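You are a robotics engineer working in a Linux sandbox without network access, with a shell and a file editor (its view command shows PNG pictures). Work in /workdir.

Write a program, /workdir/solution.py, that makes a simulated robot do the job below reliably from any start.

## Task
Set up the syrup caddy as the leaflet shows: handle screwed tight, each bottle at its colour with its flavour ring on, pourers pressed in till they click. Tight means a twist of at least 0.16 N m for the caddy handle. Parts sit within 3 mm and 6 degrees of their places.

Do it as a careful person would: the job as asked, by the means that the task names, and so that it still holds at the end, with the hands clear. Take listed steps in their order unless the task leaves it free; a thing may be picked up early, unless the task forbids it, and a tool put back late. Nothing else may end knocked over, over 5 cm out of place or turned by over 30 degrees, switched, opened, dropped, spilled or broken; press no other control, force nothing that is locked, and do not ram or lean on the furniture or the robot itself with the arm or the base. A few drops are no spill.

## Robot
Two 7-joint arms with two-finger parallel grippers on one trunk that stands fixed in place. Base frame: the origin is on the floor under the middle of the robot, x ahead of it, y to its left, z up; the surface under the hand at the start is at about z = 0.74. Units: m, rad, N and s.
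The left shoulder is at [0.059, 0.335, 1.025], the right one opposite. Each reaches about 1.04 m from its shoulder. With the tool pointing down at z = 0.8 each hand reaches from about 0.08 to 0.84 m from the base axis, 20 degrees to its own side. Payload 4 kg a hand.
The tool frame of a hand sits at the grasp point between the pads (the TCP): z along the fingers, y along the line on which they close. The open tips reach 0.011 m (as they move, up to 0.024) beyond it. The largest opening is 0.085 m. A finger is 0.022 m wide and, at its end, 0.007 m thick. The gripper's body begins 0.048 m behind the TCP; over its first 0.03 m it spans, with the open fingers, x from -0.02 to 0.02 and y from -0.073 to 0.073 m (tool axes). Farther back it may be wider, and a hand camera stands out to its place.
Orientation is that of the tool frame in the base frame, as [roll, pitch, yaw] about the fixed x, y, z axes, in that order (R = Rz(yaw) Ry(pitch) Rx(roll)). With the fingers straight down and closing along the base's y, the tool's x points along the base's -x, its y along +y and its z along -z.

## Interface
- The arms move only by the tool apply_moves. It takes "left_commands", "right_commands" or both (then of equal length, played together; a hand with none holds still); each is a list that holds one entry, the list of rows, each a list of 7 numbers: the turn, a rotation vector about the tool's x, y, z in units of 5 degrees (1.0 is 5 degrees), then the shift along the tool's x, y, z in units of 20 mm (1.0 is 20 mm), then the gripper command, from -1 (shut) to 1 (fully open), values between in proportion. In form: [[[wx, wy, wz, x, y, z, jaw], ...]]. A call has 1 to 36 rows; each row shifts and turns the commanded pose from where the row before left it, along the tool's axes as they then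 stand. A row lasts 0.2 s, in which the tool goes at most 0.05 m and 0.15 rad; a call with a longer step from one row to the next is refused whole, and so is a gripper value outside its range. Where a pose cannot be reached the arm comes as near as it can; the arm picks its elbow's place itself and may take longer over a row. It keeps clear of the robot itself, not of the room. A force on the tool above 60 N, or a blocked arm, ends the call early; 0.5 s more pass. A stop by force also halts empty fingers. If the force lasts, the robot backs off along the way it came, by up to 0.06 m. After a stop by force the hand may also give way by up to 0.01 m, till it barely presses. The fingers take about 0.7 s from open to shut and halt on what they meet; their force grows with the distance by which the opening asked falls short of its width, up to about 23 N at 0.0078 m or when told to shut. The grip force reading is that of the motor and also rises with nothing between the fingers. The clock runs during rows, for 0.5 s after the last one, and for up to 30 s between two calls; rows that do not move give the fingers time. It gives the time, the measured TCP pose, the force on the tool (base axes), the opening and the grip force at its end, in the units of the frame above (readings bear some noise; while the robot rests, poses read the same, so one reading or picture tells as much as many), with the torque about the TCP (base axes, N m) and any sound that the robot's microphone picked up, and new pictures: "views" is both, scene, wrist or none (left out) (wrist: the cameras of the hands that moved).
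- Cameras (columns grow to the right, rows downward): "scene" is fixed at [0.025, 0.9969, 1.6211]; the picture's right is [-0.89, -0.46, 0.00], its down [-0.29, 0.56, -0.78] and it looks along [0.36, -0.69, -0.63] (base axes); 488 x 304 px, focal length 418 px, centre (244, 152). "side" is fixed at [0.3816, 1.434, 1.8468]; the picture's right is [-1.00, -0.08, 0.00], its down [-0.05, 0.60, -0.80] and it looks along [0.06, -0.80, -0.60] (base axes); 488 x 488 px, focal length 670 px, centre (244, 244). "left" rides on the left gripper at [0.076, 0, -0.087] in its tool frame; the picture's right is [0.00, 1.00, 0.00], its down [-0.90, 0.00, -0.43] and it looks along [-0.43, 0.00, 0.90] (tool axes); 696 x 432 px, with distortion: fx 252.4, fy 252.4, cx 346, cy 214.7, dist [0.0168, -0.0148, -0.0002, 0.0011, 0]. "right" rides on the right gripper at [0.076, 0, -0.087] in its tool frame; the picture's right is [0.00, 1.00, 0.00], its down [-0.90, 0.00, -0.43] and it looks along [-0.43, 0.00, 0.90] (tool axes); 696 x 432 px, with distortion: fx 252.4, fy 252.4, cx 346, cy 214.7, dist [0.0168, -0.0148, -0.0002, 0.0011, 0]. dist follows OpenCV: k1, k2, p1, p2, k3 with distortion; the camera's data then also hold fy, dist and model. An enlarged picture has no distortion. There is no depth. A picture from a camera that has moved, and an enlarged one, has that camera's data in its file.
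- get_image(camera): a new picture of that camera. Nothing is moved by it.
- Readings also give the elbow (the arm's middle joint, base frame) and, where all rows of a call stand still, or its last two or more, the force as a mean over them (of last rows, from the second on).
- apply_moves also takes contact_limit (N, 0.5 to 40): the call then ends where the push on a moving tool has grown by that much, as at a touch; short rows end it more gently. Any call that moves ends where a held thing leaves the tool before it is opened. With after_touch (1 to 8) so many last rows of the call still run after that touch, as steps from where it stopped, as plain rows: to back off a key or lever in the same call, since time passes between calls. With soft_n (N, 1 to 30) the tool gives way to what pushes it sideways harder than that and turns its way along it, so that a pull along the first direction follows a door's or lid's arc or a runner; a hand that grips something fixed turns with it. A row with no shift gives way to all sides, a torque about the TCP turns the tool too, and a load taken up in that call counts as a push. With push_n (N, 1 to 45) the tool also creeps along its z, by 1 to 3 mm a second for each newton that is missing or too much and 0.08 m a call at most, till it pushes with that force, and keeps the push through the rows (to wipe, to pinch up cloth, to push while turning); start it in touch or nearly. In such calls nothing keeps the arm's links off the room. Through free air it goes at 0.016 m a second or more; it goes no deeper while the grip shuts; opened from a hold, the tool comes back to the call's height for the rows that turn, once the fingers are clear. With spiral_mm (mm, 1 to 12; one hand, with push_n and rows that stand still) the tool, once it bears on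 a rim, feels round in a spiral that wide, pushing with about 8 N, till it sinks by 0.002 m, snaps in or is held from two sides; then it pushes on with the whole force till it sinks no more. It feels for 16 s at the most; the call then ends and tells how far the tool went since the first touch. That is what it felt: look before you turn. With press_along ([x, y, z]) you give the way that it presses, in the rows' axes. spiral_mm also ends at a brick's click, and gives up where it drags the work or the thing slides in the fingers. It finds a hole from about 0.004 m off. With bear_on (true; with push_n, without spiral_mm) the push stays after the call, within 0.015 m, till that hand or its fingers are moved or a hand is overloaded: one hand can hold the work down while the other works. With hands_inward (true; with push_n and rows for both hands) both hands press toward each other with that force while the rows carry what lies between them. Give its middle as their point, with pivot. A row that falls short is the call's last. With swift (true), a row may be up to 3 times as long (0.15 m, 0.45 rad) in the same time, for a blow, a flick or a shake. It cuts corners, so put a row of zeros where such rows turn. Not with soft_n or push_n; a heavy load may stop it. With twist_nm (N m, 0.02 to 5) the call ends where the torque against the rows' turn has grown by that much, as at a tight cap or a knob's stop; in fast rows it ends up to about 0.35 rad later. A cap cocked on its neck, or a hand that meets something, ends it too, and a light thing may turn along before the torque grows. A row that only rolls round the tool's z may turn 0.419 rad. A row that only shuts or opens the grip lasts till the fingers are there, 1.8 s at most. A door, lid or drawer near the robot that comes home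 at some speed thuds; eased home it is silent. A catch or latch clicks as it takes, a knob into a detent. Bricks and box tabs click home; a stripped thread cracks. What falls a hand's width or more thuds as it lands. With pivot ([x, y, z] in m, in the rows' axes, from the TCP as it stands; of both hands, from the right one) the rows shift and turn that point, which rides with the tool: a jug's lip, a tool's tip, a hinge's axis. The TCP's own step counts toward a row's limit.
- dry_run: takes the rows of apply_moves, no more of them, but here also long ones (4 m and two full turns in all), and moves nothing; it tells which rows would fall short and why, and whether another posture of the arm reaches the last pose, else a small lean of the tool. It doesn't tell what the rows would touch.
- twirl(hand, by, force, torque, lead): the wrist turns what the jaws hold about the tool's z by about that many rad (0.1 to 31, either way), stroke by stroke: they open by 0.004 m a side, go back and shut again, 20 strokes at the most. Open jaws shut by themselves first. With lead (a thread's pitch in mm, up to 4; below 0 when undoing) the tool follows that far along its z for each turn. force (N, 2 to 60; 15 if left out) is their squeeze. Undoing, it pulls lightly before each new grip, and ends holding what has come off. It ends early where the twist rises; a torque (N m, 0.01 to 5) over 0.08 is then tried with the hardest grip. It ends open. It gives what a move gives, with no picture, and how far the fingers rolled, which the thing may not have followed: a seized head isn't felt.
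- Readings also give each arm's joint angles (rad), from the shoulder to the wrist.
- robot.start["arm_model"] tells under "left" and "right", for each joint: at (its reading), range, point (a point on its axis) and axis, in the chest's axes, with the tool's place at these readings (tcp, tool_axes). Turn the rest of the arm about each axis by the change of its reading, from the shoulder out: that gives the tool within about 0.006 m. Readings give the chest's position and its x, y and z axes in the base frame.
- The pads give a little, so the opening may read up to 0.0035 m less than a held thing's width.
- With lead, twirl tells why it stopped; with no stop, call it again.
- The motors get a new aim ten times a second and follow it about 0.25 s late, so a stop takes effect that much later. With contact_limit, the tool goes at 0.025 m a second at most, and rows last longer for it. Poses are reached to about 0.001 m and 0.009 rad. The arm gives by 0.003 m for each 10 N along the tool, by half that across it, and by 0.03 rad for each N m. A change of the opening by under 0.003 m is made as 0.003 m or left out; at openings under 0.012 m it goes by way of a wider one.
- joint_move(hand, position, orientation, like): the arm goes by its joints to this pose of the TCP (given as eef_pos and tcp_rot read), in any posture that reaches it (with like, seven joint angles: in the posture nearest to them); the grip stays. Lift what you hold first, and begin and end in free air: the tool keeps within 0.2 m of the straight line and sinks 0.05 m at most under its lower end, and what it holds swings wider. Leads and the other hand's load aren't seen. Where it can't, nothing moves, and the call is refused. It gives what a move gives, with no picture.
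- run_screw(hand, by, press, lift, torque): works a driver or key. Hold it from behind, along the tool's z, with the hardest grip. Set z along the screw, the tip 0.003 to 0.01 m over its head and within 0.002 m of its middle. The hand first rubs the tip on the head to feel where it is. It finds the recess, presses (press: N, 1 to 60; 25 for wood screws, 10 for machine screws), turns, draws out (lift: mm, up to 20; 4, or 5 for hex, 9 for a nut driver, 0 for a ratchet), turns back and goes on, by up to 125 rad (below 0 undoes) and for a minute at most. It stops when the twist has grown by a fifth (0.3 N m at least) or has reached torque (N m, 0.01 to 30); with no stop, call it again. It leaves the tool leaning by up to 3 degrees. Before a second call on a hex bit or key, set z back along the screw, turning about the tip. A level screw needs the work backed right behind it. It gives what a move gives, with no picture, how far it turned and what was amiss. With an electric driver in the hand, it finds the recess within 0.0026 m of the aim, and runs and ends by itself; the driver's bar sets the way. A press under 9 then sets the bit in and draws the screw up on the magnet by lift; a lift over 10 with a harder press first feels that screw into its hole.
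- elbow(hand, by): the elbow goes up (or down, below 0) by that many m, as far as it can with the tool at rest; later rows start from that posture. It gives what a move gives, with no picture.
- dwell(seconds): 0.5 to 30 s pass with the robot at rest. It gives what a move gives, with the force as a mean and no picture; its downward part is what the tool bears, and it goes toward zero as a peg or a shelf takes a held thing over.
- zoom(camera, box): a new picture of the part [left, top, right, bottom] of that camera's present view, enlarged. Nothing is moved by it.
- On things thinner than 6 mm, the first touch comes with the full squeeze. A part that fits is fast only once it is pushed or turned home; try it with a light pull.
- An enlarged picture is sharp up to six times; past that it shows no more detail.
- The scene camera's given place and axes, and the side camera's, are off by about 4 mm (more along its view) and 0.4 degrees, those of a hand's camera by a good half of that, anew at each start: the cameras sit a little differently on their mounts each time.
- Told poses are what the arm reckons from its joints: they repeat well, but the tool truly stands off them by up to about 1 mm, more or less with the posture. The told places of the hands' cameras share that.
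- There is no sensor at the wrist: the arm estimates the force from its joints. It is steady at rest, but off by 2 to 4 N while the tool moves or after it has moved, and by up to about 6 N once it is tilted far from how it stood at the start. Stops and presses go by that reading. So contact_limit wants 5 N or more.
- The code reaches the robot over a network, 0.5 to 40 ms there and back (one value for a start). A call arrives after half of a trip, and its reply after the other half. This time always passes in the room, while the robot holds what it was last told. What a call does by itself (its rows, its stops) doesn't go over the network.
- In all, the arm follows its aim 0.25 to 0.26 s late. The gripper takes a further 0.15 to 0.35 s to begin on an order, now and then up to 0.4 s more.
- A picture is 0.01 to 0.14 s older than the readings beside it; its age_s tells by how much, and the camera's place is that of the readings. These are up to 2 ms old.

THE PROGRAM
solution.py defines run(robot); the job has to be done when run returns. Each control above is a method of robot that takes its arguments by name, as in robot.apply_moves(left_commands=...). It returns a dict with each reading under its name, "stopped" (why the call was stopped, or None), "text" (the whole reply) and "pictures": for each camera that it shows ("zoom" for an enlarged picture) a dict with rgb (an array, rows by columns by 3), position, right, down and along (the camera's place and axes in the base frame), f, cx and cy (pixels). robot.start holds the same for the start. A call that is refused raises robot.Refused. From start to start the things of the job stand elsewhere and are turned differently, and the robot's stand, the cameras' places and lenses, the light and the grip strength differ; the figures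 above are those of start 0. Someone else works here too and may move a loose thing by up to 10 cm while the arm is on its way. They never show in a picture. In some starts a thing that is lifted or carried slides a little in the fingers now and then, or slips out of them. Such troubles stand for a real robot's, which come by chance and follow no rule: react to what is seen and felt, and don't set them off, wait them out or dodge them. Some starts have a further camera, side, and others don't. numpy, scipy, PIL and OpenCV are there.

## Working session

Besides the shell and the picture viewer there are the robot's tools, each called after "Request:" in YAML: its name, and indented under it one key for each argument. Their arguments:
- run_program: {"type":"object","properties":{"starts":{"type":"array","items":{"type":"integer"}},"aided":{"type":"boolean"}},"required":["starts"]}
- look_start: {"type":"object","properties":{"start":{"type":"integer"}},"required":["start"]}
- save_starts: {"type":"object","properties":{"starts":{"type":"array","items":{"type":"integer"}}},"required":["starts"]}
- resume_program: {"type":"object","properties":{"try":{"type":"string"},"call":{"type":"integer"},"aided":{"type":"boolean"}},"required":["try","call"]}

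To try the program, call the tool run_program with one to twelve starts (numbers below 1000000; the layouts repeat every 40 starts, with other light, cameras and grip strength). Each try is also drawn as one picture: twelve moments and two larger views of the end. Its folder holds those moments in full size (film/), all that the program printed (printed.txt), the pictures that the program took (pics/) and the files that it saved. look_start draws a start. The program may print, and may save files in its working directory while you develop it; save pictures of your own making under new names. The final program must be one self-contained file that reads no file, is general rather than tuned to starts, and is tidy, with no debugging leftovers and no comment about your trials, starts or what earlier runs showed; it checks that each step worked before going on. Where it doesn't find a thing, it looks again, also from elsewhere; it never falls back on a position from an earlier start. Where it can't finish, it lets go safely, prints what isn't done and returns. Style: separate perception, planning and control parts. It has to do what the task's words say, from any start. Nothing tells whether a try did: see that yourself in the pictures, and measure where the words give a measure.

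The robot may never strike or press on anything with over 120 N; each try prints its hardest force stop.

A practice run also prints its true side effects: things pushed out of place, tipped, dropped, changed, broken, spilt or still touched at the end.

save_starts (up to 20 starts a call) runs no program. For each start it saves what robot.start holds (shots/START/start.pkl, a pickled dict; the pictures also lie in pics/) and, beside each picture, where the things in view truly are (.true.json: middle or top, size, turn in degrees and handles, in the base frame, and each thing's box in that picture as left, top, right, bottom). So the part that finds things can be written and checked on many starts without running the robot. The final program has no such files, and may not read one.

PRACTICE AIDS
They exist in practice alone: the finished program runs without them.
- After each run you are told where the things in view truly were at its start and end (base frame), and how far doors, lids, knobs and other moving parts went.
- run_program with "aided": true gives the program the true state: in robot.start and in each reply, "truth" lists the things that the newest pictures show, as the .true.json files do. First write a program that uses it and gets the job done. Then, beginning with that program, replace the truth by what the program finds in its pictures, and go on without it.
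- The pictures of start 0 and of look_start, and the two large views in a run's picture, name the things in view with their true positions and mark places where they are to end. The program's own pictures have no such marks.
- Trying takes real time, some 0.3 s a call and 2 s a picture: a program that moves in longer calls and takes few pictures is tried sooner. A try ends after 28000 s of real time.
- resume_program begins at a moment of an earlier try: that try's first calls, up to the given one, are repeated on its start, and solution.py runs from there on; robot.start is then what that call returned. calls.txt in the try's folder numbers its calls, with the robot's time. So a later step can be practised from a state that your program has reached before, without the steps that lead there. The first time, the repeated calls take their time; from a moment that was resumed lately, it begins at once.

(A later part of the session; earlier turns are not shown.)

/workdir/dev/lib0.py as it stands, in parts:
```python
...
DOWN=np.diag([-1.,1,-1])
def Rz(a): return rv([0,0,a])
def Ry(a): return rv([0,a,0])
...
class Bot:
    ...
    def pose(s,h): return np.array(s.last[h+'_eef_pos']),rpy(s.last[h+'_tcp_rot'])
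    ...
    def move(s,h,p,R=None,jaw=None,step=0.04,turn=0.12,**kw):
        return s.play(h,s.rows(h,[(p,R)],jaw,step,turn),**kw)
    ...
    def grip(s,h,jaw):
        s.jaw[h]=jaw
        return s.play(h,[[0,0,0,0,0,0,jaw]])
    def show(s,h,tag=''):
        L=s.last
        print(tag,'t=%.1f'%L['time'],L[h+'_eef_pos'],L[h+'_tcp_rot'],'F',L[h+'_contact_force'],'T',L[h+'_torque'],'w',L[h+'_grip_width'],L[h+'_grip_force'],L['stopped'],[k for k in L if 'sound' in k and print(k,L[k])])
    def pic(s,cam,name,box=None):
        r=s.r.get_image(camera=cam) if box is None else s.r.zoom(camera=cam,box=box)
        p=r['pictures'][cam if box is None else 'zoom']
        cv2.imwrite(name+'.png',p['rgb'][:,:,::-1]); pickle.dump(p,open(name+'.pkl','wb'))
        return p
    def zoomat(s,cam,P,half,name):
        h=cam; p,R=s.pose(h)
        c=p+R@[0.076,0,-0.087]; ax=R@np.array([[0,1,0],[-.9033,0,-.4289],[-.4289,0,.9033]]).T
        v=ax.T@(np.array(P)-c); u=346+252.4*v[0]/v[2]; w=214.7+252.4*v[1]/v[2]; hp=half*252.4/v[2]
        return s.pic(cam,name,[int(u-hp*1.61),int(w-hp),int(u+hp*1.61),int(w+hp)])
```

Request:
run_program:
  starts: [17]
  aided: true

```text
start 17: the program ran to its end; ended at 7 s after 13 calls; force stops 0; side effects: none; picture: runs/004_start17/film.png
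truly, at the start (base frame, m): grape syrup bottle middle [0.619, 0.252, 0.809], turned -57.0 degrees; grape flavour ring middle [0.48, -0.236, 0.758], turned -86.0 degrees; mint syrup bottle middle [0.515, 0.392, 0.809], turned -86.0 degrees; mint flavour ring middle [0.538, -0.34, 0.758], turned -86.0 degrees; lemon syrup bottle middle [0.609, 0.365, 0.809], turned -95.0 degrees; lemon flavour ring middle [0.526, -0.178, 0.758], turned -86.0 degrees; cherry syrup bottle middle [0.482, 0.235, 0.809], turned 91.0 degrees; cherry flavour ring middle [0.484, -0.29, 0.758], turned -86.0 degrees; caddy handle middle [0.545, 0.305, 0.831], turned -95.0 degrees; pourer middle [0.654, -0.131, 0.776], turned 7.0 degrees; pourer middle [0.669, -0.234, 0.776], turned 140.0 degrees; pourer middle [0.732, -0.323, 0.776], turned 72.0 degrees; pourer middle [0.608, -0.419, 0.776], turned -59.0 degrees; bottle board middle [0.545, 0.305, 0.752], turned -95.0 degrees; syrup caddy middle [0.53, 0.0, 0.762], turned -90.0 degrees; pourer board middle [0.554, -0.258, 0.754], turned -86.0 degrees
truly, at the end (base frame, m): grape syrup bottle middle [0.619, 0.252, 0.809], turned -57.0 degrees; grape flavour ring middle [0.48, -0.236, 0.758], turned -86.0 degrees; mint syrup bottle middle [0.515, 0.392, 0.809], turned -86.0 degrees; mint flavour ring middle [0.538, -0.34, 0.758], turned -86.0 degrees; lemon syrup bottle middle [0.609, 0.365, 0.809], turned -95.0 degrees; lemon flavour ring middle [0.526, -0.178, 0.758], turned -86.0 degrees; cherry syrup bottle middle [0.482, 0.235, 0.809], turned 91.0 degrees; cherry flavour ring middle [0.484, -0.29, 0.758], turned -86.0 degrees; caddy handle middle [0.545, 0.305, 0.831], turned -95.0 degrees; pourer middle [0.654, -0.131, 0.776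], turned 7.0 degrees; pourer middle [0.669, -0.234, 0.776], turned 140.0 degrees; pourer middle [0.732, -0.323, 0.776], turned 72.0 degrees; pourer middle [0.608, -0.419, 0.776], turned -59.0 degrees; syrup caddy middle [0.53, 0.0, 0.762], turned -90.0 degrees; pourer board middle [0.554, -0.258, 0.754], turned -86.0 degrees; syrup caddy leaflet middle [0.851, 0.036, 0.873], turned -89.0 degrees
: 0, 'foot_top_z': [0.751, 0.867]}, {'name': 'lemon flavour ring', 'centre': [0.526, -0.178, 0.758], 'size': [0.041, 0.041, 0.015], 'yaw': -86.0, 'tilt': 0, 'foot_top_z': [0.751, 0.766]}, {'name': 'cherry syrup bottle', 'centre': [0.482, 0.235, 0.809], 'size': [0.044, 0.044, 0.116], 'yaw': 91.0, 'tilt': 0, 'foot_top_z': [0.751, 0.867]}, {'name': 'cherry flavour ring', 'centre': [0.484, -0.29, 0.758], 'size': [0.041, 0.041, 0.015], 'yaw': -86.0, 'tilt': 0, 'foot_top_z': [0.751, 0.766]}, {'name': 'caddy handle', 'centre': [0.545, 0.305, 0.831], 'size': [0.032, 0.032, 0.16], 'yaw': -95.0, 'tilt': 0, 'foot_top_z': [0.751, 0.911]}, {'name': 'pourer', 'centre': [0.654, -0.131, 0.776], 'size': [0.03, 0.03, 0.072], 'yaw': 7.0, 'tilt': 0, 'foot_top_z': [0.74, 0.812]}, {'name': 'pourer', 'centre': [0.669, -0.234, 0.776], 'size': [0.03, 0.03, 0.072], 'yaw': 140.0, 'tilt': 0, 'foot_top_z': [0.74, 0.812]}, {'name': 'pourer', 'centre': [0.732, -0.323, 0.776], 'size': [0.03, 0.03, 0.072], 'yaw': 72.0, 'tilt': 0, 'foot_top_z': [0.74, 0.812]}, {'name': 'pourer', 'centre': [0.608, -0.419, 0.776], 'size': [0.03, 0.03, 0.072], 'yaw': -59.0, 'tilt': 0, 'foot_top_z': [0.74, 0.812]}, {'name': 'bottle board', 'centre': [0.545, 0.305, 0.752], 'size': [0.21, 0.2, 0.025], 'yaw': -95.0, 'tilt': 0, 'foot_top_z': [0.74, 0.765]}, {'name': 'syrup caddy', 'centre': [0.53, 0.0, 0.762], 'size': [0.252, 0.086, 0.044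], 'yaw': -90.0, 'tilt': 0, 'foot_top_z': [0.74, 0.784]}, {'name': 'pourer board', 'centre': [0.554, -0.258, 0.754], 'size': [0.21, 0.2, 0.029], 'yaw': -86.0, 'tilt': 0, 'foot_top_z': [0.74, 0.769]}]
 t=3.1 [0.5497, 0.0303, 1.0593] [3.141, 0.609, 3.141] F [1.6, 4.6, 1.0] T [-0.39, 0.33, -0.32] w 0.0853 0.1 None []
time: 3.1
left_eef_pos: [0.5497, 0.0303, 1.0593]
left_tcp_rot: [3.141, 0.609, 3.141]
left_contact_force: [1.6, 4.6, 1.0]
left_torque: [-0.39, 0.33, -0.32]
left_grip_width: 0.0853
left_grip_force: 0.1
left_joint angles: [0.391, 0.386, -0.527, 1.574, 0.813, 0.949, 1.897]
left_elbow: [0.206, 0.277, 1.416]
right_eef_pos: [0.4499, -0.3499, 1.0499]
right_tcp_rot: [3.141, 0.0, -3.142]
right_contact_force: [0.5, -0.6, -0.4]
right_torque: [0.13, -0.1, -0.05]
right_grip_width: 0.0853
right_grip_force: 0.2
right_joint angles: [-0.895, 0.464, -1.265, 1.588, 0.447, 1.419, 2.735]
right_elbow: [0.1671, -0.479, 1.4039]
left joints allow a turn about the tool's z of: [1.222, -6.283]
chest position: [-0.0002, 0.0001, 1.0247]
chest axes: [[1.0, 0.0, 0.0], [0.0, 1.0, 0.0], [0.0, 0.0, 1.0]]
```

```bash
cd /workdir/runs/004_start17; ls . *; cat calls.txt; python3 -c "
import cv2,numpy as np
f=lambda n:cv2.imread(n+'.png')[::-1,::-1]
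cv2.imwrite('/workdir/tmp/a.png',np.vstack([np.hstack([f(f'z{i}{j}') for i in range(3)]) for j in (1,0)]))
cv2.imwrite('/workdir/tmp/b.png',np.hstack([f(n) for n in('full','full2','full3')]))
"
```

```text
calls.txt
film.png
full.pkl
full.png
full2.pkl
full2.png
full3.pkl
full3.png
printed.txt
solution.py
z00.pkl
z00.png
z01.pkl
z01.png
z10.pkl
z10.png
z11.pkl
z11.png
z20.pkl
z20.png
z21.pkl
z21.png

.:
calls.txt
film
film.png
full.pkl
full.png
full2.pkl
full2.png
full3.pkl
full3.png
pics
printed.txt
solution.py
z00.pkl
z00.png
z01.pkl
z01.png
z10.pkl
z10.png
z11.pkl
z11.png
z20.pkl
z20.png
z21.pkl
z21.png

film:
00_0s.png
01_0s.png
02_0s.png
03_7s.png
04_7s.png
05_7s.png
06_7s.png
07_7s.png
08_7s.png
09_7s.png
10_7s.png
11_7s.png

pics:
000_left.json
000_left.png
000_right.json
000_right.png
000_scene.json
000_scene.png
000_side.json
000_side.png
003_left.json
003_left.png
005_left.json
005_left.png
008_left.json
008_left.png
009_zoom.json
009_zoom.png
010_zoom.json
010_zoom.png
011_zoom.json
011_zoom.png
012_zoom.json
012_zoom.png
013_zoom.json
013_zoom.png
014_zoom.json
014_zoom.png
1 1.4 s apply_moves
2 3.1 s apply_moves
3 3.1 s get_image
4 4.9 s apply_moves
5 4.9 s get_image
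6 6.7 s apply_moves
7 6.7 s get_image
8 6.8 s zoom
9 6.8 s zoom
10 6.9 s zoom
11 6.9 s zoom
12 7.0 s zoom
13 7.0 s zoom
```

View /workdir/tmp/a.png

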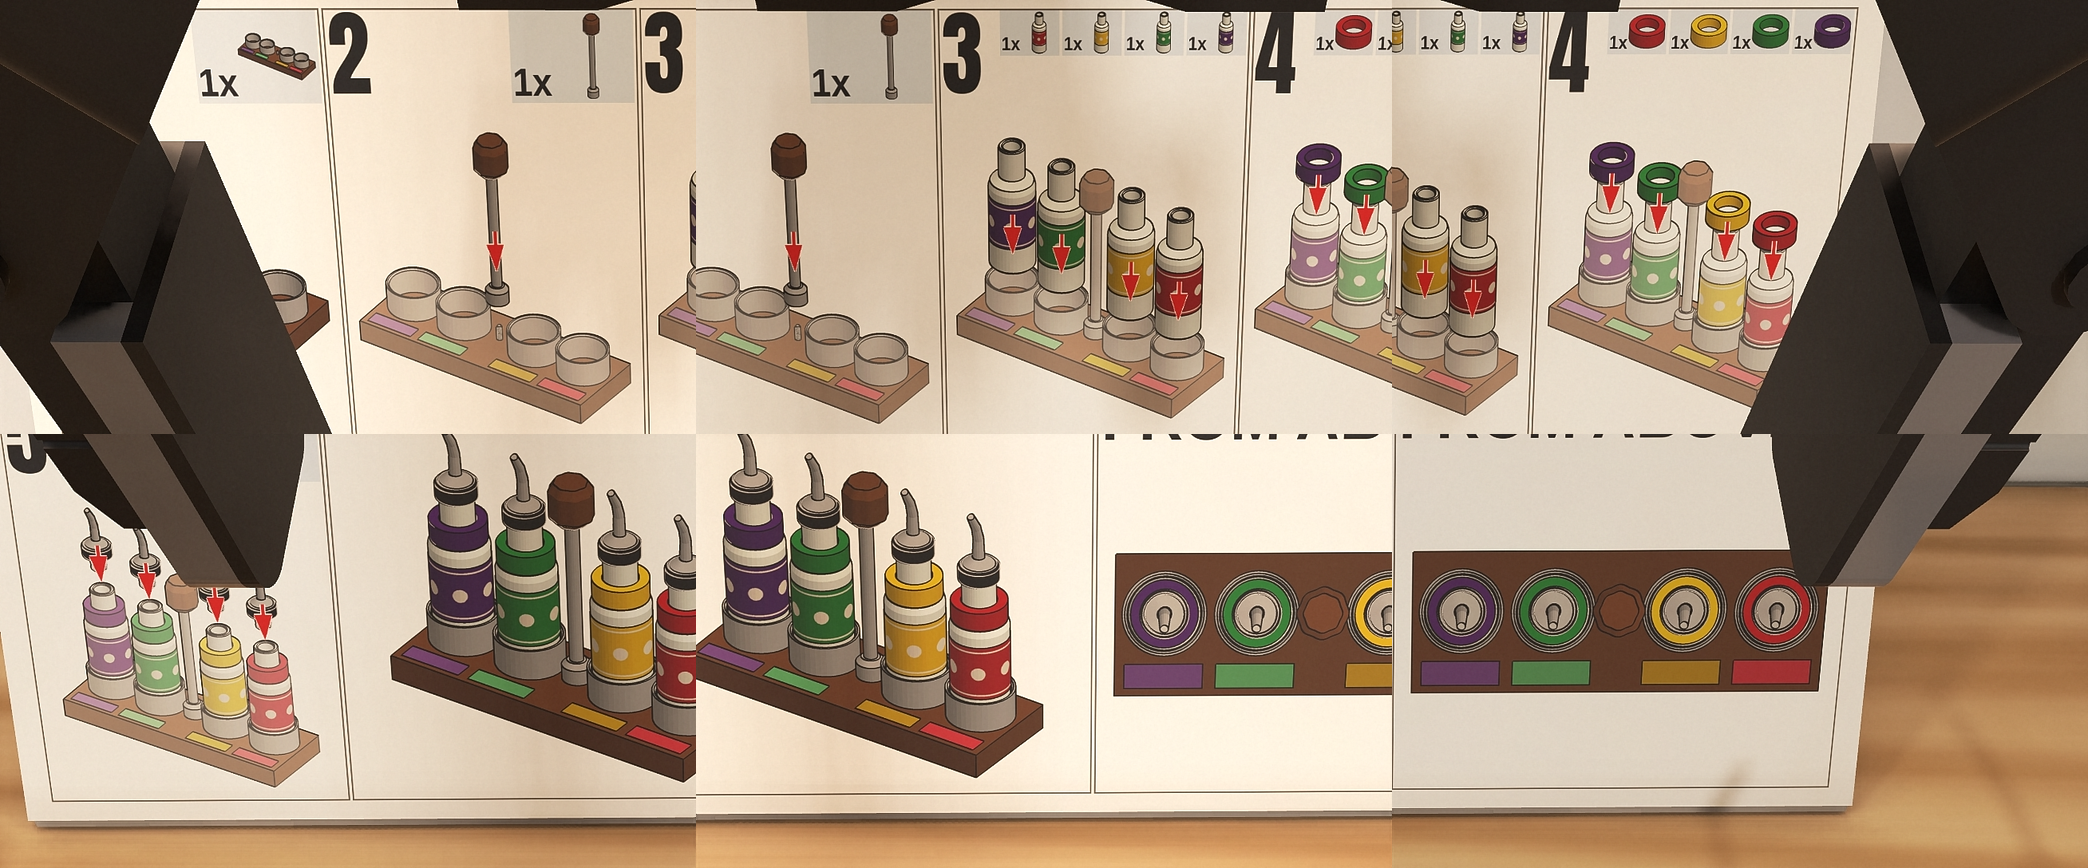

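View /workdir/tmp/b.png

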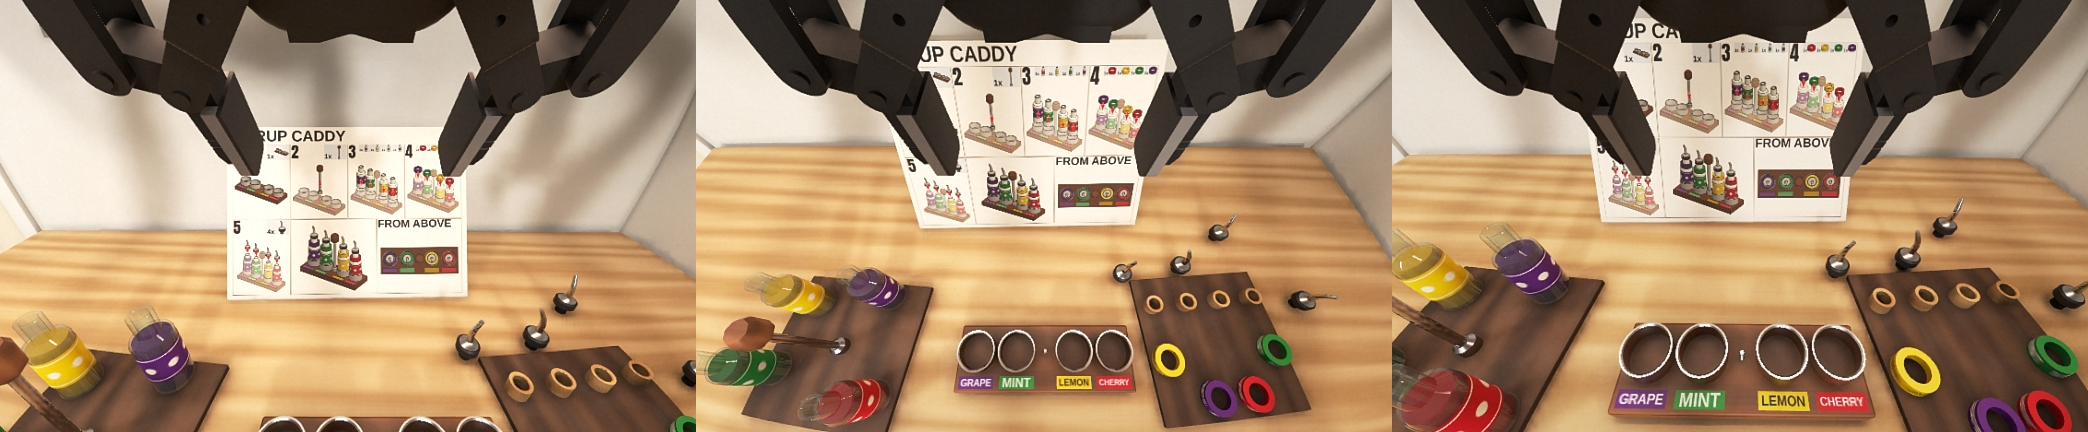

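```bash
cd /workdir; cat >> dev/lib0.py <<'E'
CAMP=np.array([0.076,0,-0.087]); CAMZ=np.array([-.4289,0,.9033])
def lookpose(P,dist,tilt,az):
    R=Rz(np.radians(az))@Ry(-np.radians(tilt-25.4))@DOWN
    return np.array(P)-R@CAMZ*dist-R@CAMP,R
E
cat dev/lib0.py > solution.py; cat >> solution.py <<'E'
def run(robot):
    b=Bot(robot)
    def look(h,P,dist,tilt,az,half,name):
        p,R=lookpose(P,dist,tilt,az)
        b.move(h,p,R); b.show(h,name)
        b.zoomat(h,P,half,name)
    look('left',[0.482,0.235,0.809],0.25,60,0,0.07,'b1')
    look('left',[0.482,0.235,0.83],0.22,80,0,0.045,'b2')
    b.zoomat('left',[0.482,0.235,0.78],0.045,'b3')
    b.zoomat('left',[0.545,0.305,0.89],0.04,'h1')
    b.zoomat('left',[0.545,0.305,0.77],0.04,'h2')
    look('left',[0.53,0.0,0.77],0.22,70,0,0.03,'c1')
    b.zoomat('left',[0.53,0.07,0.77],0.045,'c2')
    look('left',[0.53,0.0,0.77],0.22,25.4,0,0.085,'c3')
    b.zoomat('left',[0.53,0.0,0.77],0.033,'c4')
    b.move('left',[0.5,0.2,1.05],DOWN)
    look('left',[0.482,0.235,0.867],0.22,0,0,0.03,'b4')
    look('left',[0.545,0.305,0.911],0.22,0,0,0.03,'h3')
    b.move('left',[0.5,0.3,1.1],DOWN)
    look('right',[0.608,-0.419,0.776],0.22,70,-20,0.045,'p1')
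    b.zoomat('right',[0.538,-0.34,0.758],0.03,'r1')
    look('right',[0.608,-0.419,0.776],0.22,70,-60,0.045,'p2')
    b.move('right',[0.5,-0.3,1.0],DOWN)
    look('right',[0.608,-0.419,0.776],0.2,0,0,0.03,'p3')
    look('right',[0.538,-0.34,0.758],0.2,0,0,0.03,'r2')
    look('right',[0.61,-0.28,0.76],0.2,50,0,0.03,'s1')
E
```

```text
(no output)
```

Request:
run_program:
  starts: [17]
  aided: true

```text
start 17: the program ran to its end; ended at 31 s after 31 calls; force stops 0; side effects: none; picture: runs/005_start17/film.png
truly, at the start (base frame, m): grape syrup bottle middle [0.619, 0.252, 0.809], turned -57.0 degrees; grape flavour ring middle [0.48, -0.236, 0.758], turned -86.0 degrees; mint syrup bottle middle [0.515, 0.392, 0.809], turned -86.0 degrees; mint flavour ring middle [0.538, -0.34, 0.758], turned -86.0 degrees; lemon syrup bottle middle [0.609, 0.365, 0.809], turned -95.0 degrees; lemon flavour ring middle [0.526, -0.178, 0.758], turned -86.0 degrees; cherry syrup bottle middle [0.482, 0.235, 0.809], turned 91.0 degrees; cherry flavour ring middle [0.484, -0.29, 0.758], turned -86.0 degrees; caddy handle middle [0.545, 0.305, 0.831], turned -95.0 degrees; pourer middle [0.654, -0.131, 0.776], turned 7.0 degrees; pourer middle [0.669, -0.234, 0.776], turned 140.0 degrees; pourer middle [0.732, -0.323, 0.776], turned 72.0 degrees; pourer middle [0.608, -0.419, 0.776], turned -59.0 degrees; bottle board middle [0.545, 0.305, 0.752], turned -95.0 degrees; syrup caddy middle [0.53, 0.0, 0.762], turned -90.0 degrees; pourer board middle [0.554, -0.258, 0.754], turned -86.0 degrees
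truly, at the end (base frame, m): grape syrup bottle middle [0.619, 0.252, 0.809], turned -57.0 degrees; grape flavour ring middle [0.48, -0.236, 0.758], turned -86.0 degrees; mint syrup bottle middle [0.515, 0.392, 0.809], turned -86.0 degrees; mint flavour ring middle [0.538, -0.34, 0.758], turned -86.0 degrees; lemon syrup bottle middle [0.609, 0.365, 0.809], turned -95.0 degrees; lemon flavour ring middle [0.526, -0.178, 0.758], turned -86.0 degrees; cherry syrup bottle middle [0.482, 0.235, 0.809], turned 91.0 degrees; cherry flavour ring middle [0.484, -0.29, 0.758], turned -86.0 degrees; caddy handle middle [0.545, 0.305, 0.831], turned -95.0 degrees; pourer middle [0.654, -0.131, 0.776], turned 7.0 degrees; pourer middle [0.669, -0.234, 0.776], turned 140.0 degrees; pourer middle [0.732, -0.323, 0.776], turned 72.0 degrees; pourer middle [0.608, -0.419, 0.776], turned -59.0 degrees; pourer board middle [0.554, -0.258, 0.754], turned -86.0 degrees; syrup caddy middle [0.53, 0.0, 0.762], turned -90.0 degrees; bottle board middle [0.545, 0.305, 0.752], turned -95.0 degrees
b1 t=2.9 [0.3844, 0.2315, 0.9124] [3.138, 0.578, -3.14] F [2.0, 2.4, 1.2] T [-0.17, 0.23, -0.18] w 0.0853 0.1 None []
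b2 t=3.7 [0.3844, 0.2315, 0.9124] [3.14, 0.578, 3.141] F [1.9, 2.3, 1.2] T [-0.16, 0.23, -0.17] w 0.0853 0.2 None []
c1 t=6.1 [0.4382, 0.0001, 0.8369] [-3.14, 0.779, -3.139] F [1.7, 4.7, 1.6] T [-0.3, 0.34, -0.52] w 0.0853 0.1 None []
c3 t=8.2 [0.5121, 0.0001, 0.8824] [-3.135, -0.007, 3.138] F [-1.1, 3.0, -0.2] T [-0.45, -0.22, 0.14] w 0.0853 0.0 None []
b4 t=12.5 [0.5145, 0.2345, 0.9767] [3.14, -0.443, 3.14] F [-1.1, -0.6, -1.1] T [-0.02, -0.13, 0.05] w 0.0853 0.1 None []
h3 t=14.8 [0.5746, 0.305, 1.0182] [-3.141, -0.434, -3.136] F [0.9, -0.6, -1.0] T [-0.09, 0.17, -0.14] w 0.0853 0.0 None []
p1 t=20.4 [0.5221, -0.3874, 0.8429] [3.135, 0.779, 2.787] F [-0.1, 1.2, 2.0] T [-0.05, 0.03, 0.02] w 0.0853 0.0 None []
p2 t=22.3 [0.5625, -0.3402, 0.8424] [-3.131, 0.782, 2.1] F [-0.2, -2.4, -0.3] T [0.1, -0.01, 0.16] w 0.0853 0.1 None []
p3 t=27.3 [0.6346, -0.4194, 0.8658] [-3.133, -0.438, 3.128] F [1.1, 0.5, 0.2] T [-0.07, -0.04, -0.06] w 0.0853 0.1 None []
r2 t=28.5 [0.5682, -0.3396, 0.8466] [-3.131, -0.44, 3.138] F [1.9, -0.6, -0.8] T [-0.01, 0.08, -0.09] w 0.0853 0.1 None []
s1 t=30.8 [0.5627, -0.2796, 0.8419] [3.133, 0.429, 3.14] F [0.2, -1.0, -0.7] T [0.23, -0.14, 0.19] w 0.0853 0.1 None []
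```

```bash
cd /workdir/runs/005_start17; python3 -c "
import cv2,numpy as np
def f(n):
    a=cv2.imread(n+'.png')[::-1,::-1].copy(); cv2.putText(a,n,(10,30),0,1,(255,0,0),2); return a
N=['b1','b2','b3','h1','h2','c1','c2','c3','c4']
cv2.imwrite('/workdir/tmp/a.png',np.vstack([np.hstack([f(n) for n in N[i:i+3]]) for i in (0,3,6)]))
N=['b4','h3','p1','r1','p2','p3','r2','s1','s1']
cv2.imwrite('/workdir/tmp/b.png',np.vstack([np.hstack([f(n) for n in N[i:i+3]]) for i in (0,3,6)]))
"
```

```text
(no output)
```

View /workdir/tmp/a.png

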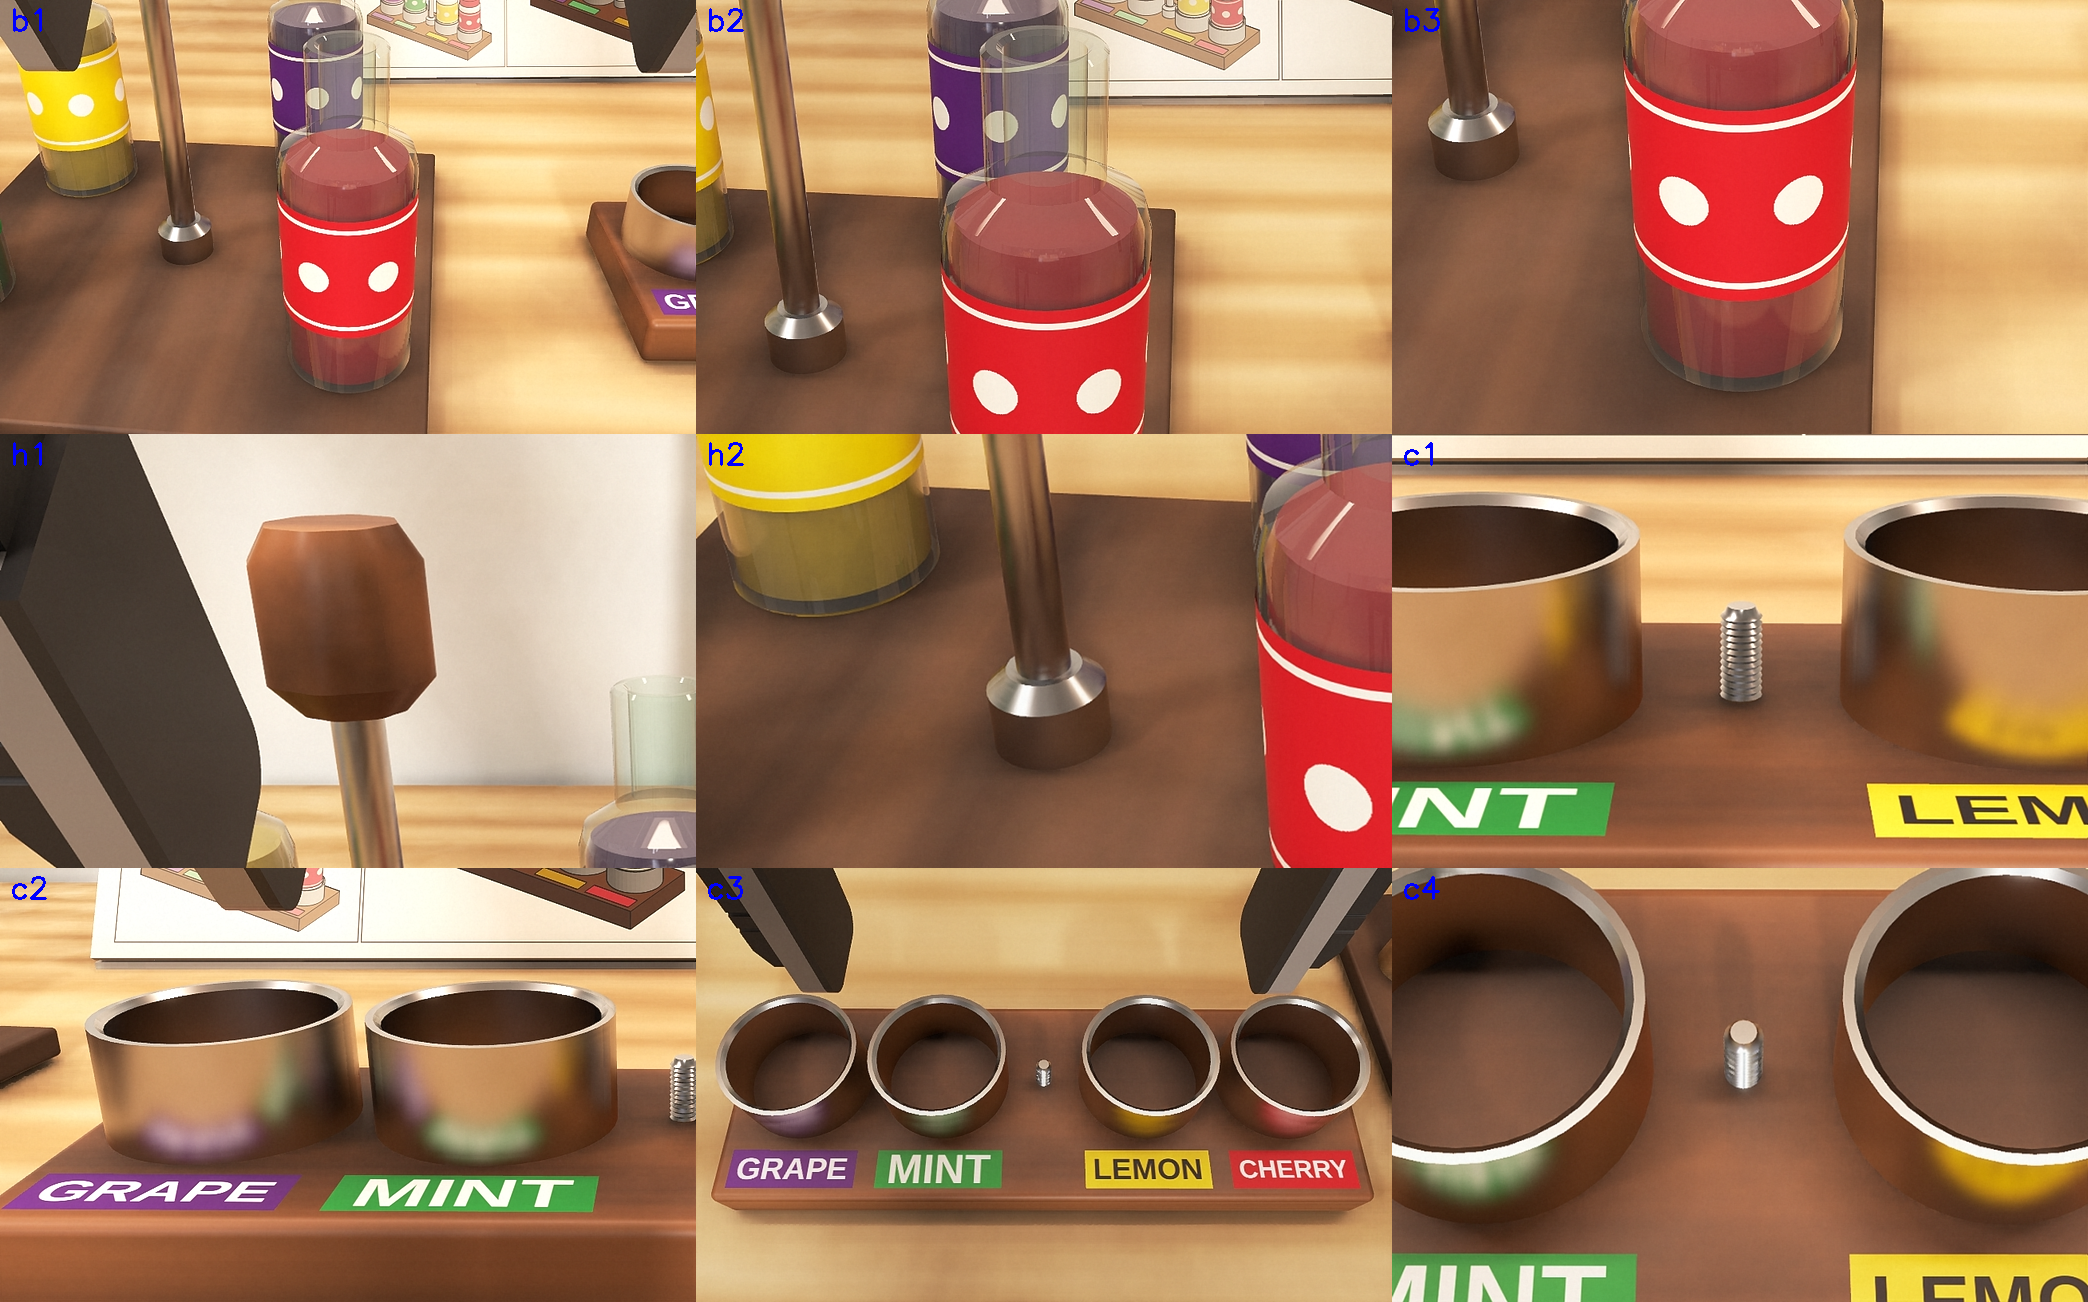

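View /workdir/tmp/b.png

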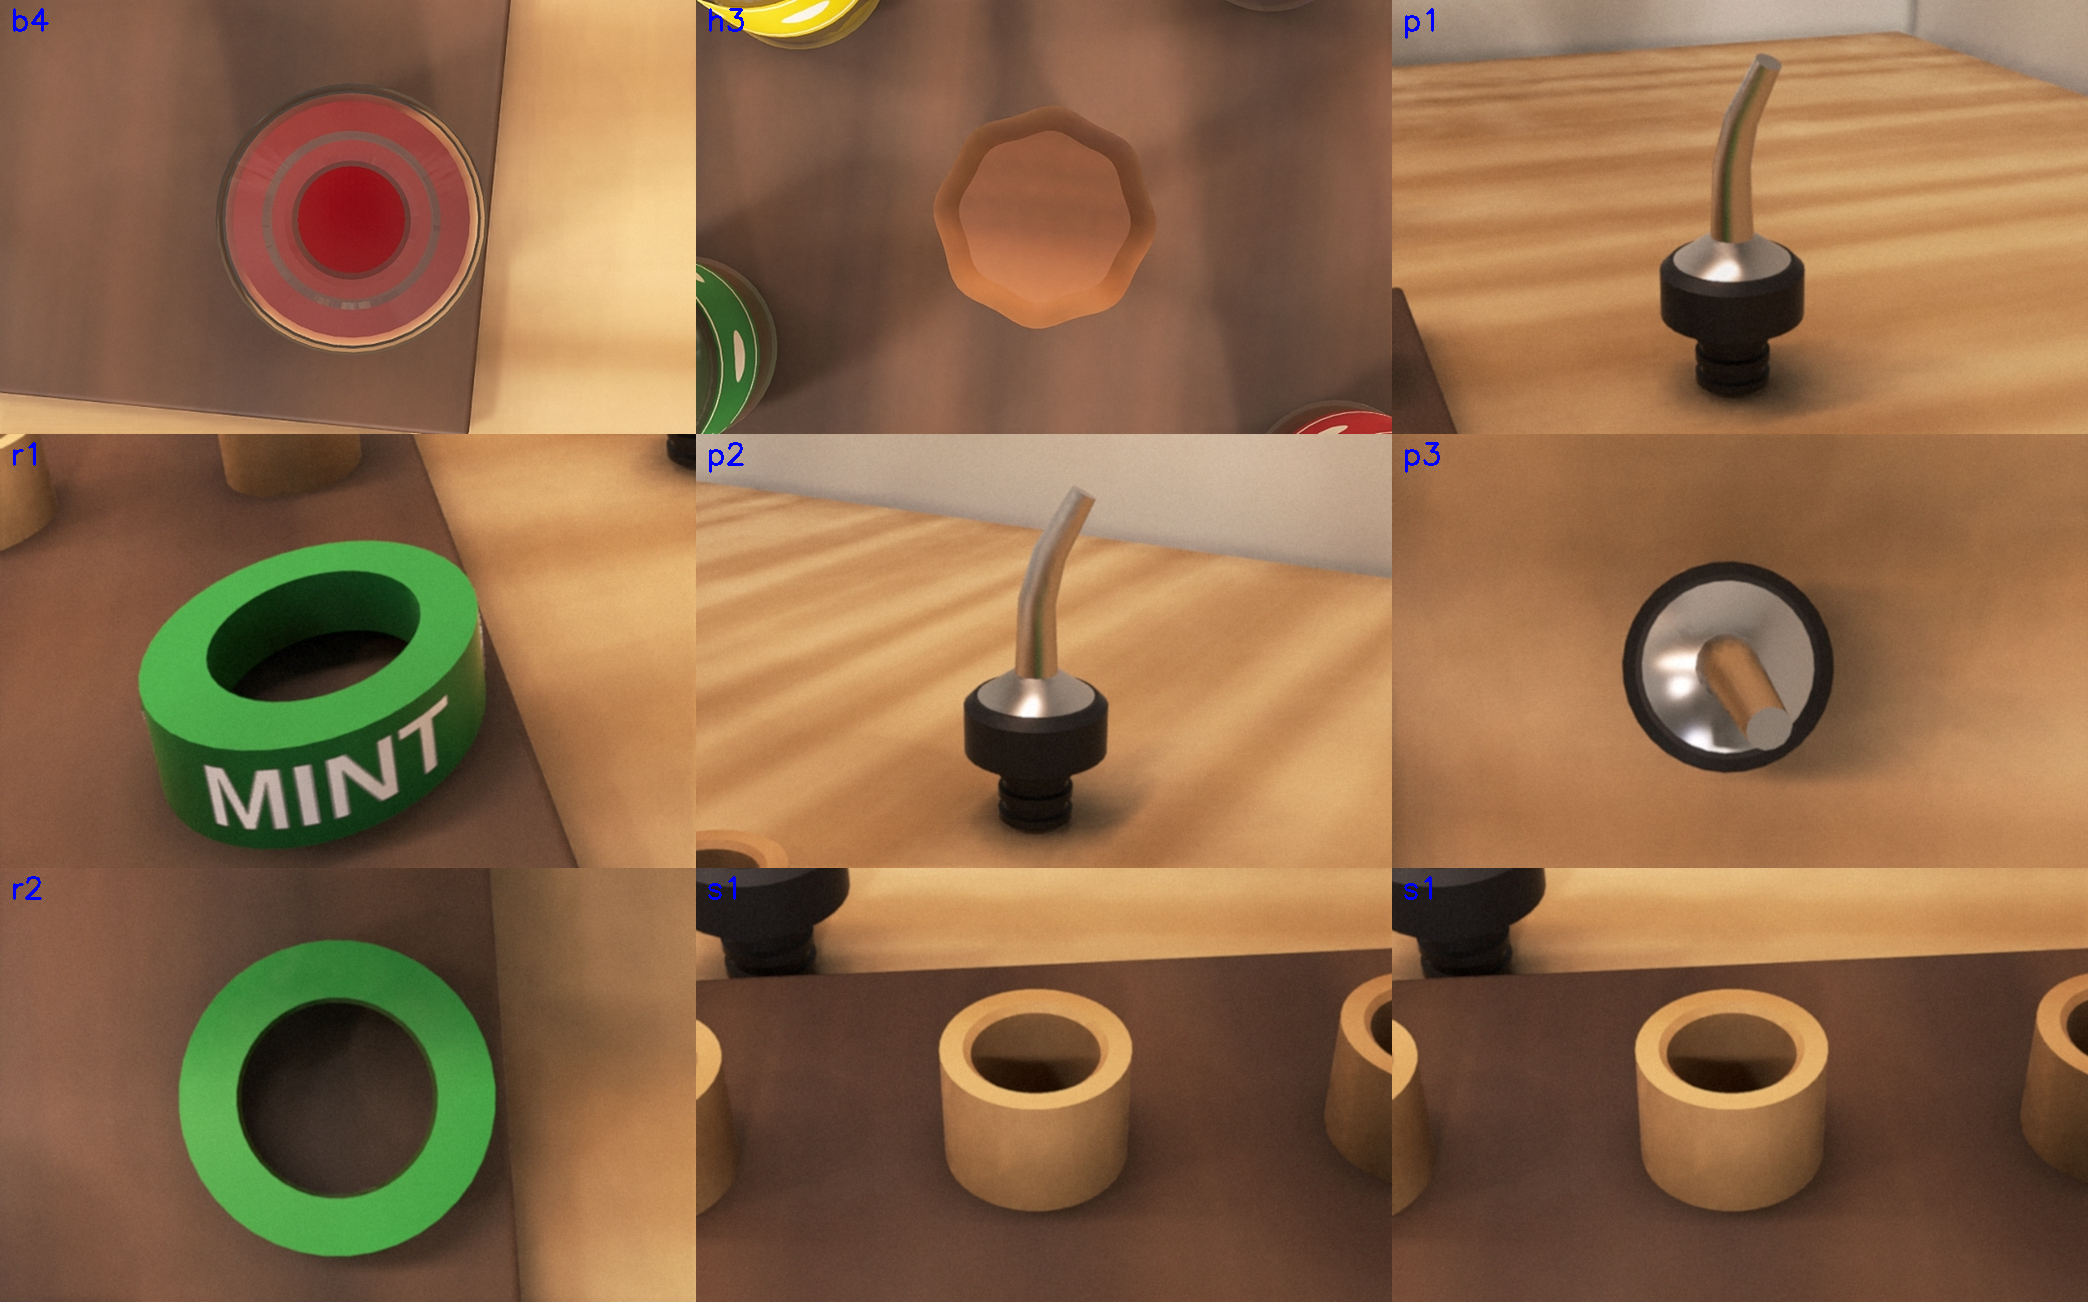

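```bash
cd /workdir; cat dev/lib0.py > solution.py; cat >> solution.py <<'E'
def run(robot):
    b=Bot(robot)
    P=np.array([0.48,0.17,1.0])
    b.move('left',P,DOWN)
    p,R=lookpose(P+[0,0,0.09],0.42,90,90)
    b.move('right',p,R); b.show('right')
    log={}
    def shot(n):
        b.zoomat('right',P+[0,0,0.07],0.105,n); log[n]=(b.pose('left'),b.last['left_grip_width'],b.last['left_joint angles'])
    b.pic('right','full')
    shot('side'); 
    b.move('left',P,Rz(np.pi/2)@DOWN)
    print(b.last['text'])
    for j in (1,0.3,0,-0.4,-1):
        b.grip('left',j); b.show('left',j); shot('f%d'%(j*10))
    b.move('left',P,Rz(np.pi)@DOWN); shot('side2')
    b.move('left',P,Rz(np.pi*1.5)@DOWN,jaw=0); shot('back')
    print(b.last['text'])
    pickle.dump(log,open('log.pkl','wb'))
    r=robot.dry_run(left_commands=[[[0,0,-20,0,0,0,0],[0,0,0,0,20,0,0]]])
    print(r)
    r=robot.dry_run(left_commands=[[[0,0,5,0,0,0,0],[0,0,0,0,1,0,0]]])
    print(r)
    r=robot.dry_run(left_commands=[[[0,0,-18,0,0,0,0],[0,0,-18,0,0,0,0],[0,0,0,0,1,0,0]]])
    print(r)
E
```

```text
(no output)
```

Request:
run_program:
  starts: [17]
  aided: true

```text
start 17: the program ran to its end; ended at 20 s after 22 calls; force stops 0; side effects: none; picture: runs/006_start17/film.png
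truly, at the start (base frame, m): grape syrup bottle middle [0.619, 0.252, 0.809], turned -57.0 degrees; grape flavour ring middle [0.48, -0.236, 0.758], turned -86.0 degrees; mint syrup bottle middle [0.515, 0.392, 0.809], turned -86.0 degrees; mint flavour ring middle [0.538, -0.34, 0.758], turned -86.0 degrees; lemon syrup bottle middle [0.609, 0.365, 0.809], turned -95.0 degrees; lemon flavour ring middle [0.526, -0.178, 0.758], turned -86.0 degrees; cherry syrup bottle middle [0.482, 0.235, 0.809], turned 91.0 degrees; cherry flavour ring middle [0.484, -0.29, 0.758], turned -86.0 degrees; caddy handle middle [0.545, 0.305, 0.831], turned -95.0 degrees; pourer middle [0.654, -0.131, 0.776], turned 7.0 degrees; pourer middle [0.669, -0.234, 0.776], turned 140.0 degrees; pourer middle [0.732, -0.323, 0.776], turned 72.0 degrees; pourer middle [0.608, -0.419, 0.776], turned -59.0 degrees; bottle board middle [0.545, 0.305, 0.752], turned -95.0 degrees; syrup caddy middle [0.53, 0.0, 0.762], turned -90.0 degrees; pourer board middle [0.554, -0.258, 0.754], turned -86.0 degrees
truly, at the end (base frame, m): grape syrup bottle middle [0.619, 0.252, 0.809], turned -57.0 degrees; grape flavour ring middle [0.48, -0.236, 0.758], turned -86.0 degrees; mint syrup bottle middle [0.515, 0.392, 0.809], turned -86.0 degrees; mint flavour ring middle [0.538, -0.34, 0.758], turned -86.0 degrees; lemon syrup bottle middle [0.609, 0.365, 0.809], turned -95.0 degrees; lemon flavour ring middle [0.526, -0.178, 0.758], turned -86.0 degrees; cherry syrup bottle middle [0.482, 0.235, 0.809], turned 91.0 degrees; cherry flavour ring middle [0.484, -0.29, 0.758], turned -86.0 degrees; caddy handle middle [0.545, 0.305, 0.831], turned -95.0 degrees; pourer middle [0.654, -0.131, 0.776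], turned 7.0 degrees; pourer middle [0.669, -0.234, 0.776], turned 140.0 degrees; pourer middle [0.732, -0.323, 0.776], turned 72.0 degrees; pourer middle [0.608, -0.419, 0.776], turned -59.0 degrees; bottle board middle [0.545, 0.305, 0.752], turned -95.0 degrees; syrup caddy middle [0.53, 0.0, 0.762], turned -90.0 degrees; pourer board middle [0.554, -0.258, 0.754], turned -86.0 degrees
rt': 'row 2, 3 (row 2: joint 6, 7 at its end (1 is at the shoulder); short by 0.001 m and 0.942 rad; another posture of the arm reaches the last pose)', 'truth': [{'name': 'grape syrup bottle', 'centre': [0.619, 0.252, 0.809], 'size': [0.044, 0.044, 0.116], 'yaw': -57.0, 'tilt': 0, 'foot_top_z': [0.751, 0.867]}, {'name': 'grape flavour ring', 'centre': [0.48, -0.236, 0.758], 'size': [0.041, 0.041, 0.015], 'yaw': -86.0, 'tilt': 0, 'foot_top_z': [0.751, 0.766]}, {'name': 'mint syrup bottle', 'centre': [0.515, 0.392, 0.809], 'size': [0.044, 0.044, 0.116], 'yaw': -86.0, 'tilt': 0, 'foot_top_z': [0.751, 0.867]}, {'name': 'mint flavour ring', 'centre': [0.538, -0.34, 0.758], 'size': [0.041, 0.041, 0.015], 'yaw': -86.0, 'tilt': 0, 'foot_top_z': [0.751, 0.766]}, {'name': 'lemon syrup bottle', 'centre': [0.609, 0.365, 0.809], 'size': [0.044, 0.044, 0.116], 'yaw': -95.0, 'tilt': 0, 'foot_top_z': [0.751, 0.867]}, {'name': 'lemon flavour ring', 'centre': [0.526, -0.178, 0.758], 'size': [0.041, 0.041, 0.015], 'yaw': -86.0, 'tilt': 0, 'foot_top_z': [0.751, 0.766]}, {'name': 'cherry syrup bottle', 'centre': [0.482, 0.235, 0.809], 'size': [0.044, 0.044, 0.116], 'yaw': 91.0, 'tilt': 0, 'foot_top_z': [0.751, 0.867]}, {'name': 'cherry flavour ring', 'centre': [0.484, -0.29, 0.758], 'size': [0.041, 0.041, 0.015], 'yaw': -86.0, 'tilt': 0, 'foot_top_z': [0.751, 0.766]}, {'name': 'caddy handle', 'centre': [0.545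, 0.305, 0.831], 'size': [0.032, 0.032, 0.16], 'yaw': -95.0, 'tilt': 0, 'foot_top_z': [0.751, 0.911]}, {'name': 'pourer', 'centre': [0.654, -0.131, 0.776], 'size': [0.03, 0.03, 0.072], 'yaw': 7.0, 'tilt': 0, 'foot_top_z': [0.74, 0.812]}, {'name': 'pourer', 'centre': [0.669, -0.234, 0.776], 'size': [0.03, 0.03, 0.072], 'yaw': 140.0, 'tilt': 0, 'foot_top_z': [0.74, 0.812]}, {'name': 'pourer', 'centre': [0.732, -0.323, 0.776], 'size': [0.03, 0.03, 0.072], 'yaw': 72.0, 'tilt': 0, 'foot_top_z': [0.74, 0.812]}, {'name': 'pourer', 'centre': [0.608, -0.419, 0.776], 'size': [0.03, 0.03, 0.072], 'yaw': -59.0, 'tilt': 0, 'foot_top_z': [0.74, 0.812]}, {'name': 'bottle board', 'centre': [0.545, 0.305, 0.752], 'size': [0.21, 0.2, 0.025], 'yaw': -95.0, 'tilt': 0, 'foot_top_z': [0.74, 0.765]}, {'name': 'syrup caddy', 'centre': [0.53, 0.0, 0.762], 'size': [0.252, 0.086, 0.044], 'yaw': -90.0, 'tilt': 0, 'foot_top_z': [0.74, 0.784]}, {'name': 'pourer board', 'centre': [0.554, -0.258, 0.754], 'size': [0.21, 0.2, 0.029], 'yaw': -86.0, 'tilt': 0, 'foot_top_z': [0.74, 0.769]}], 'pictures': {}}
```

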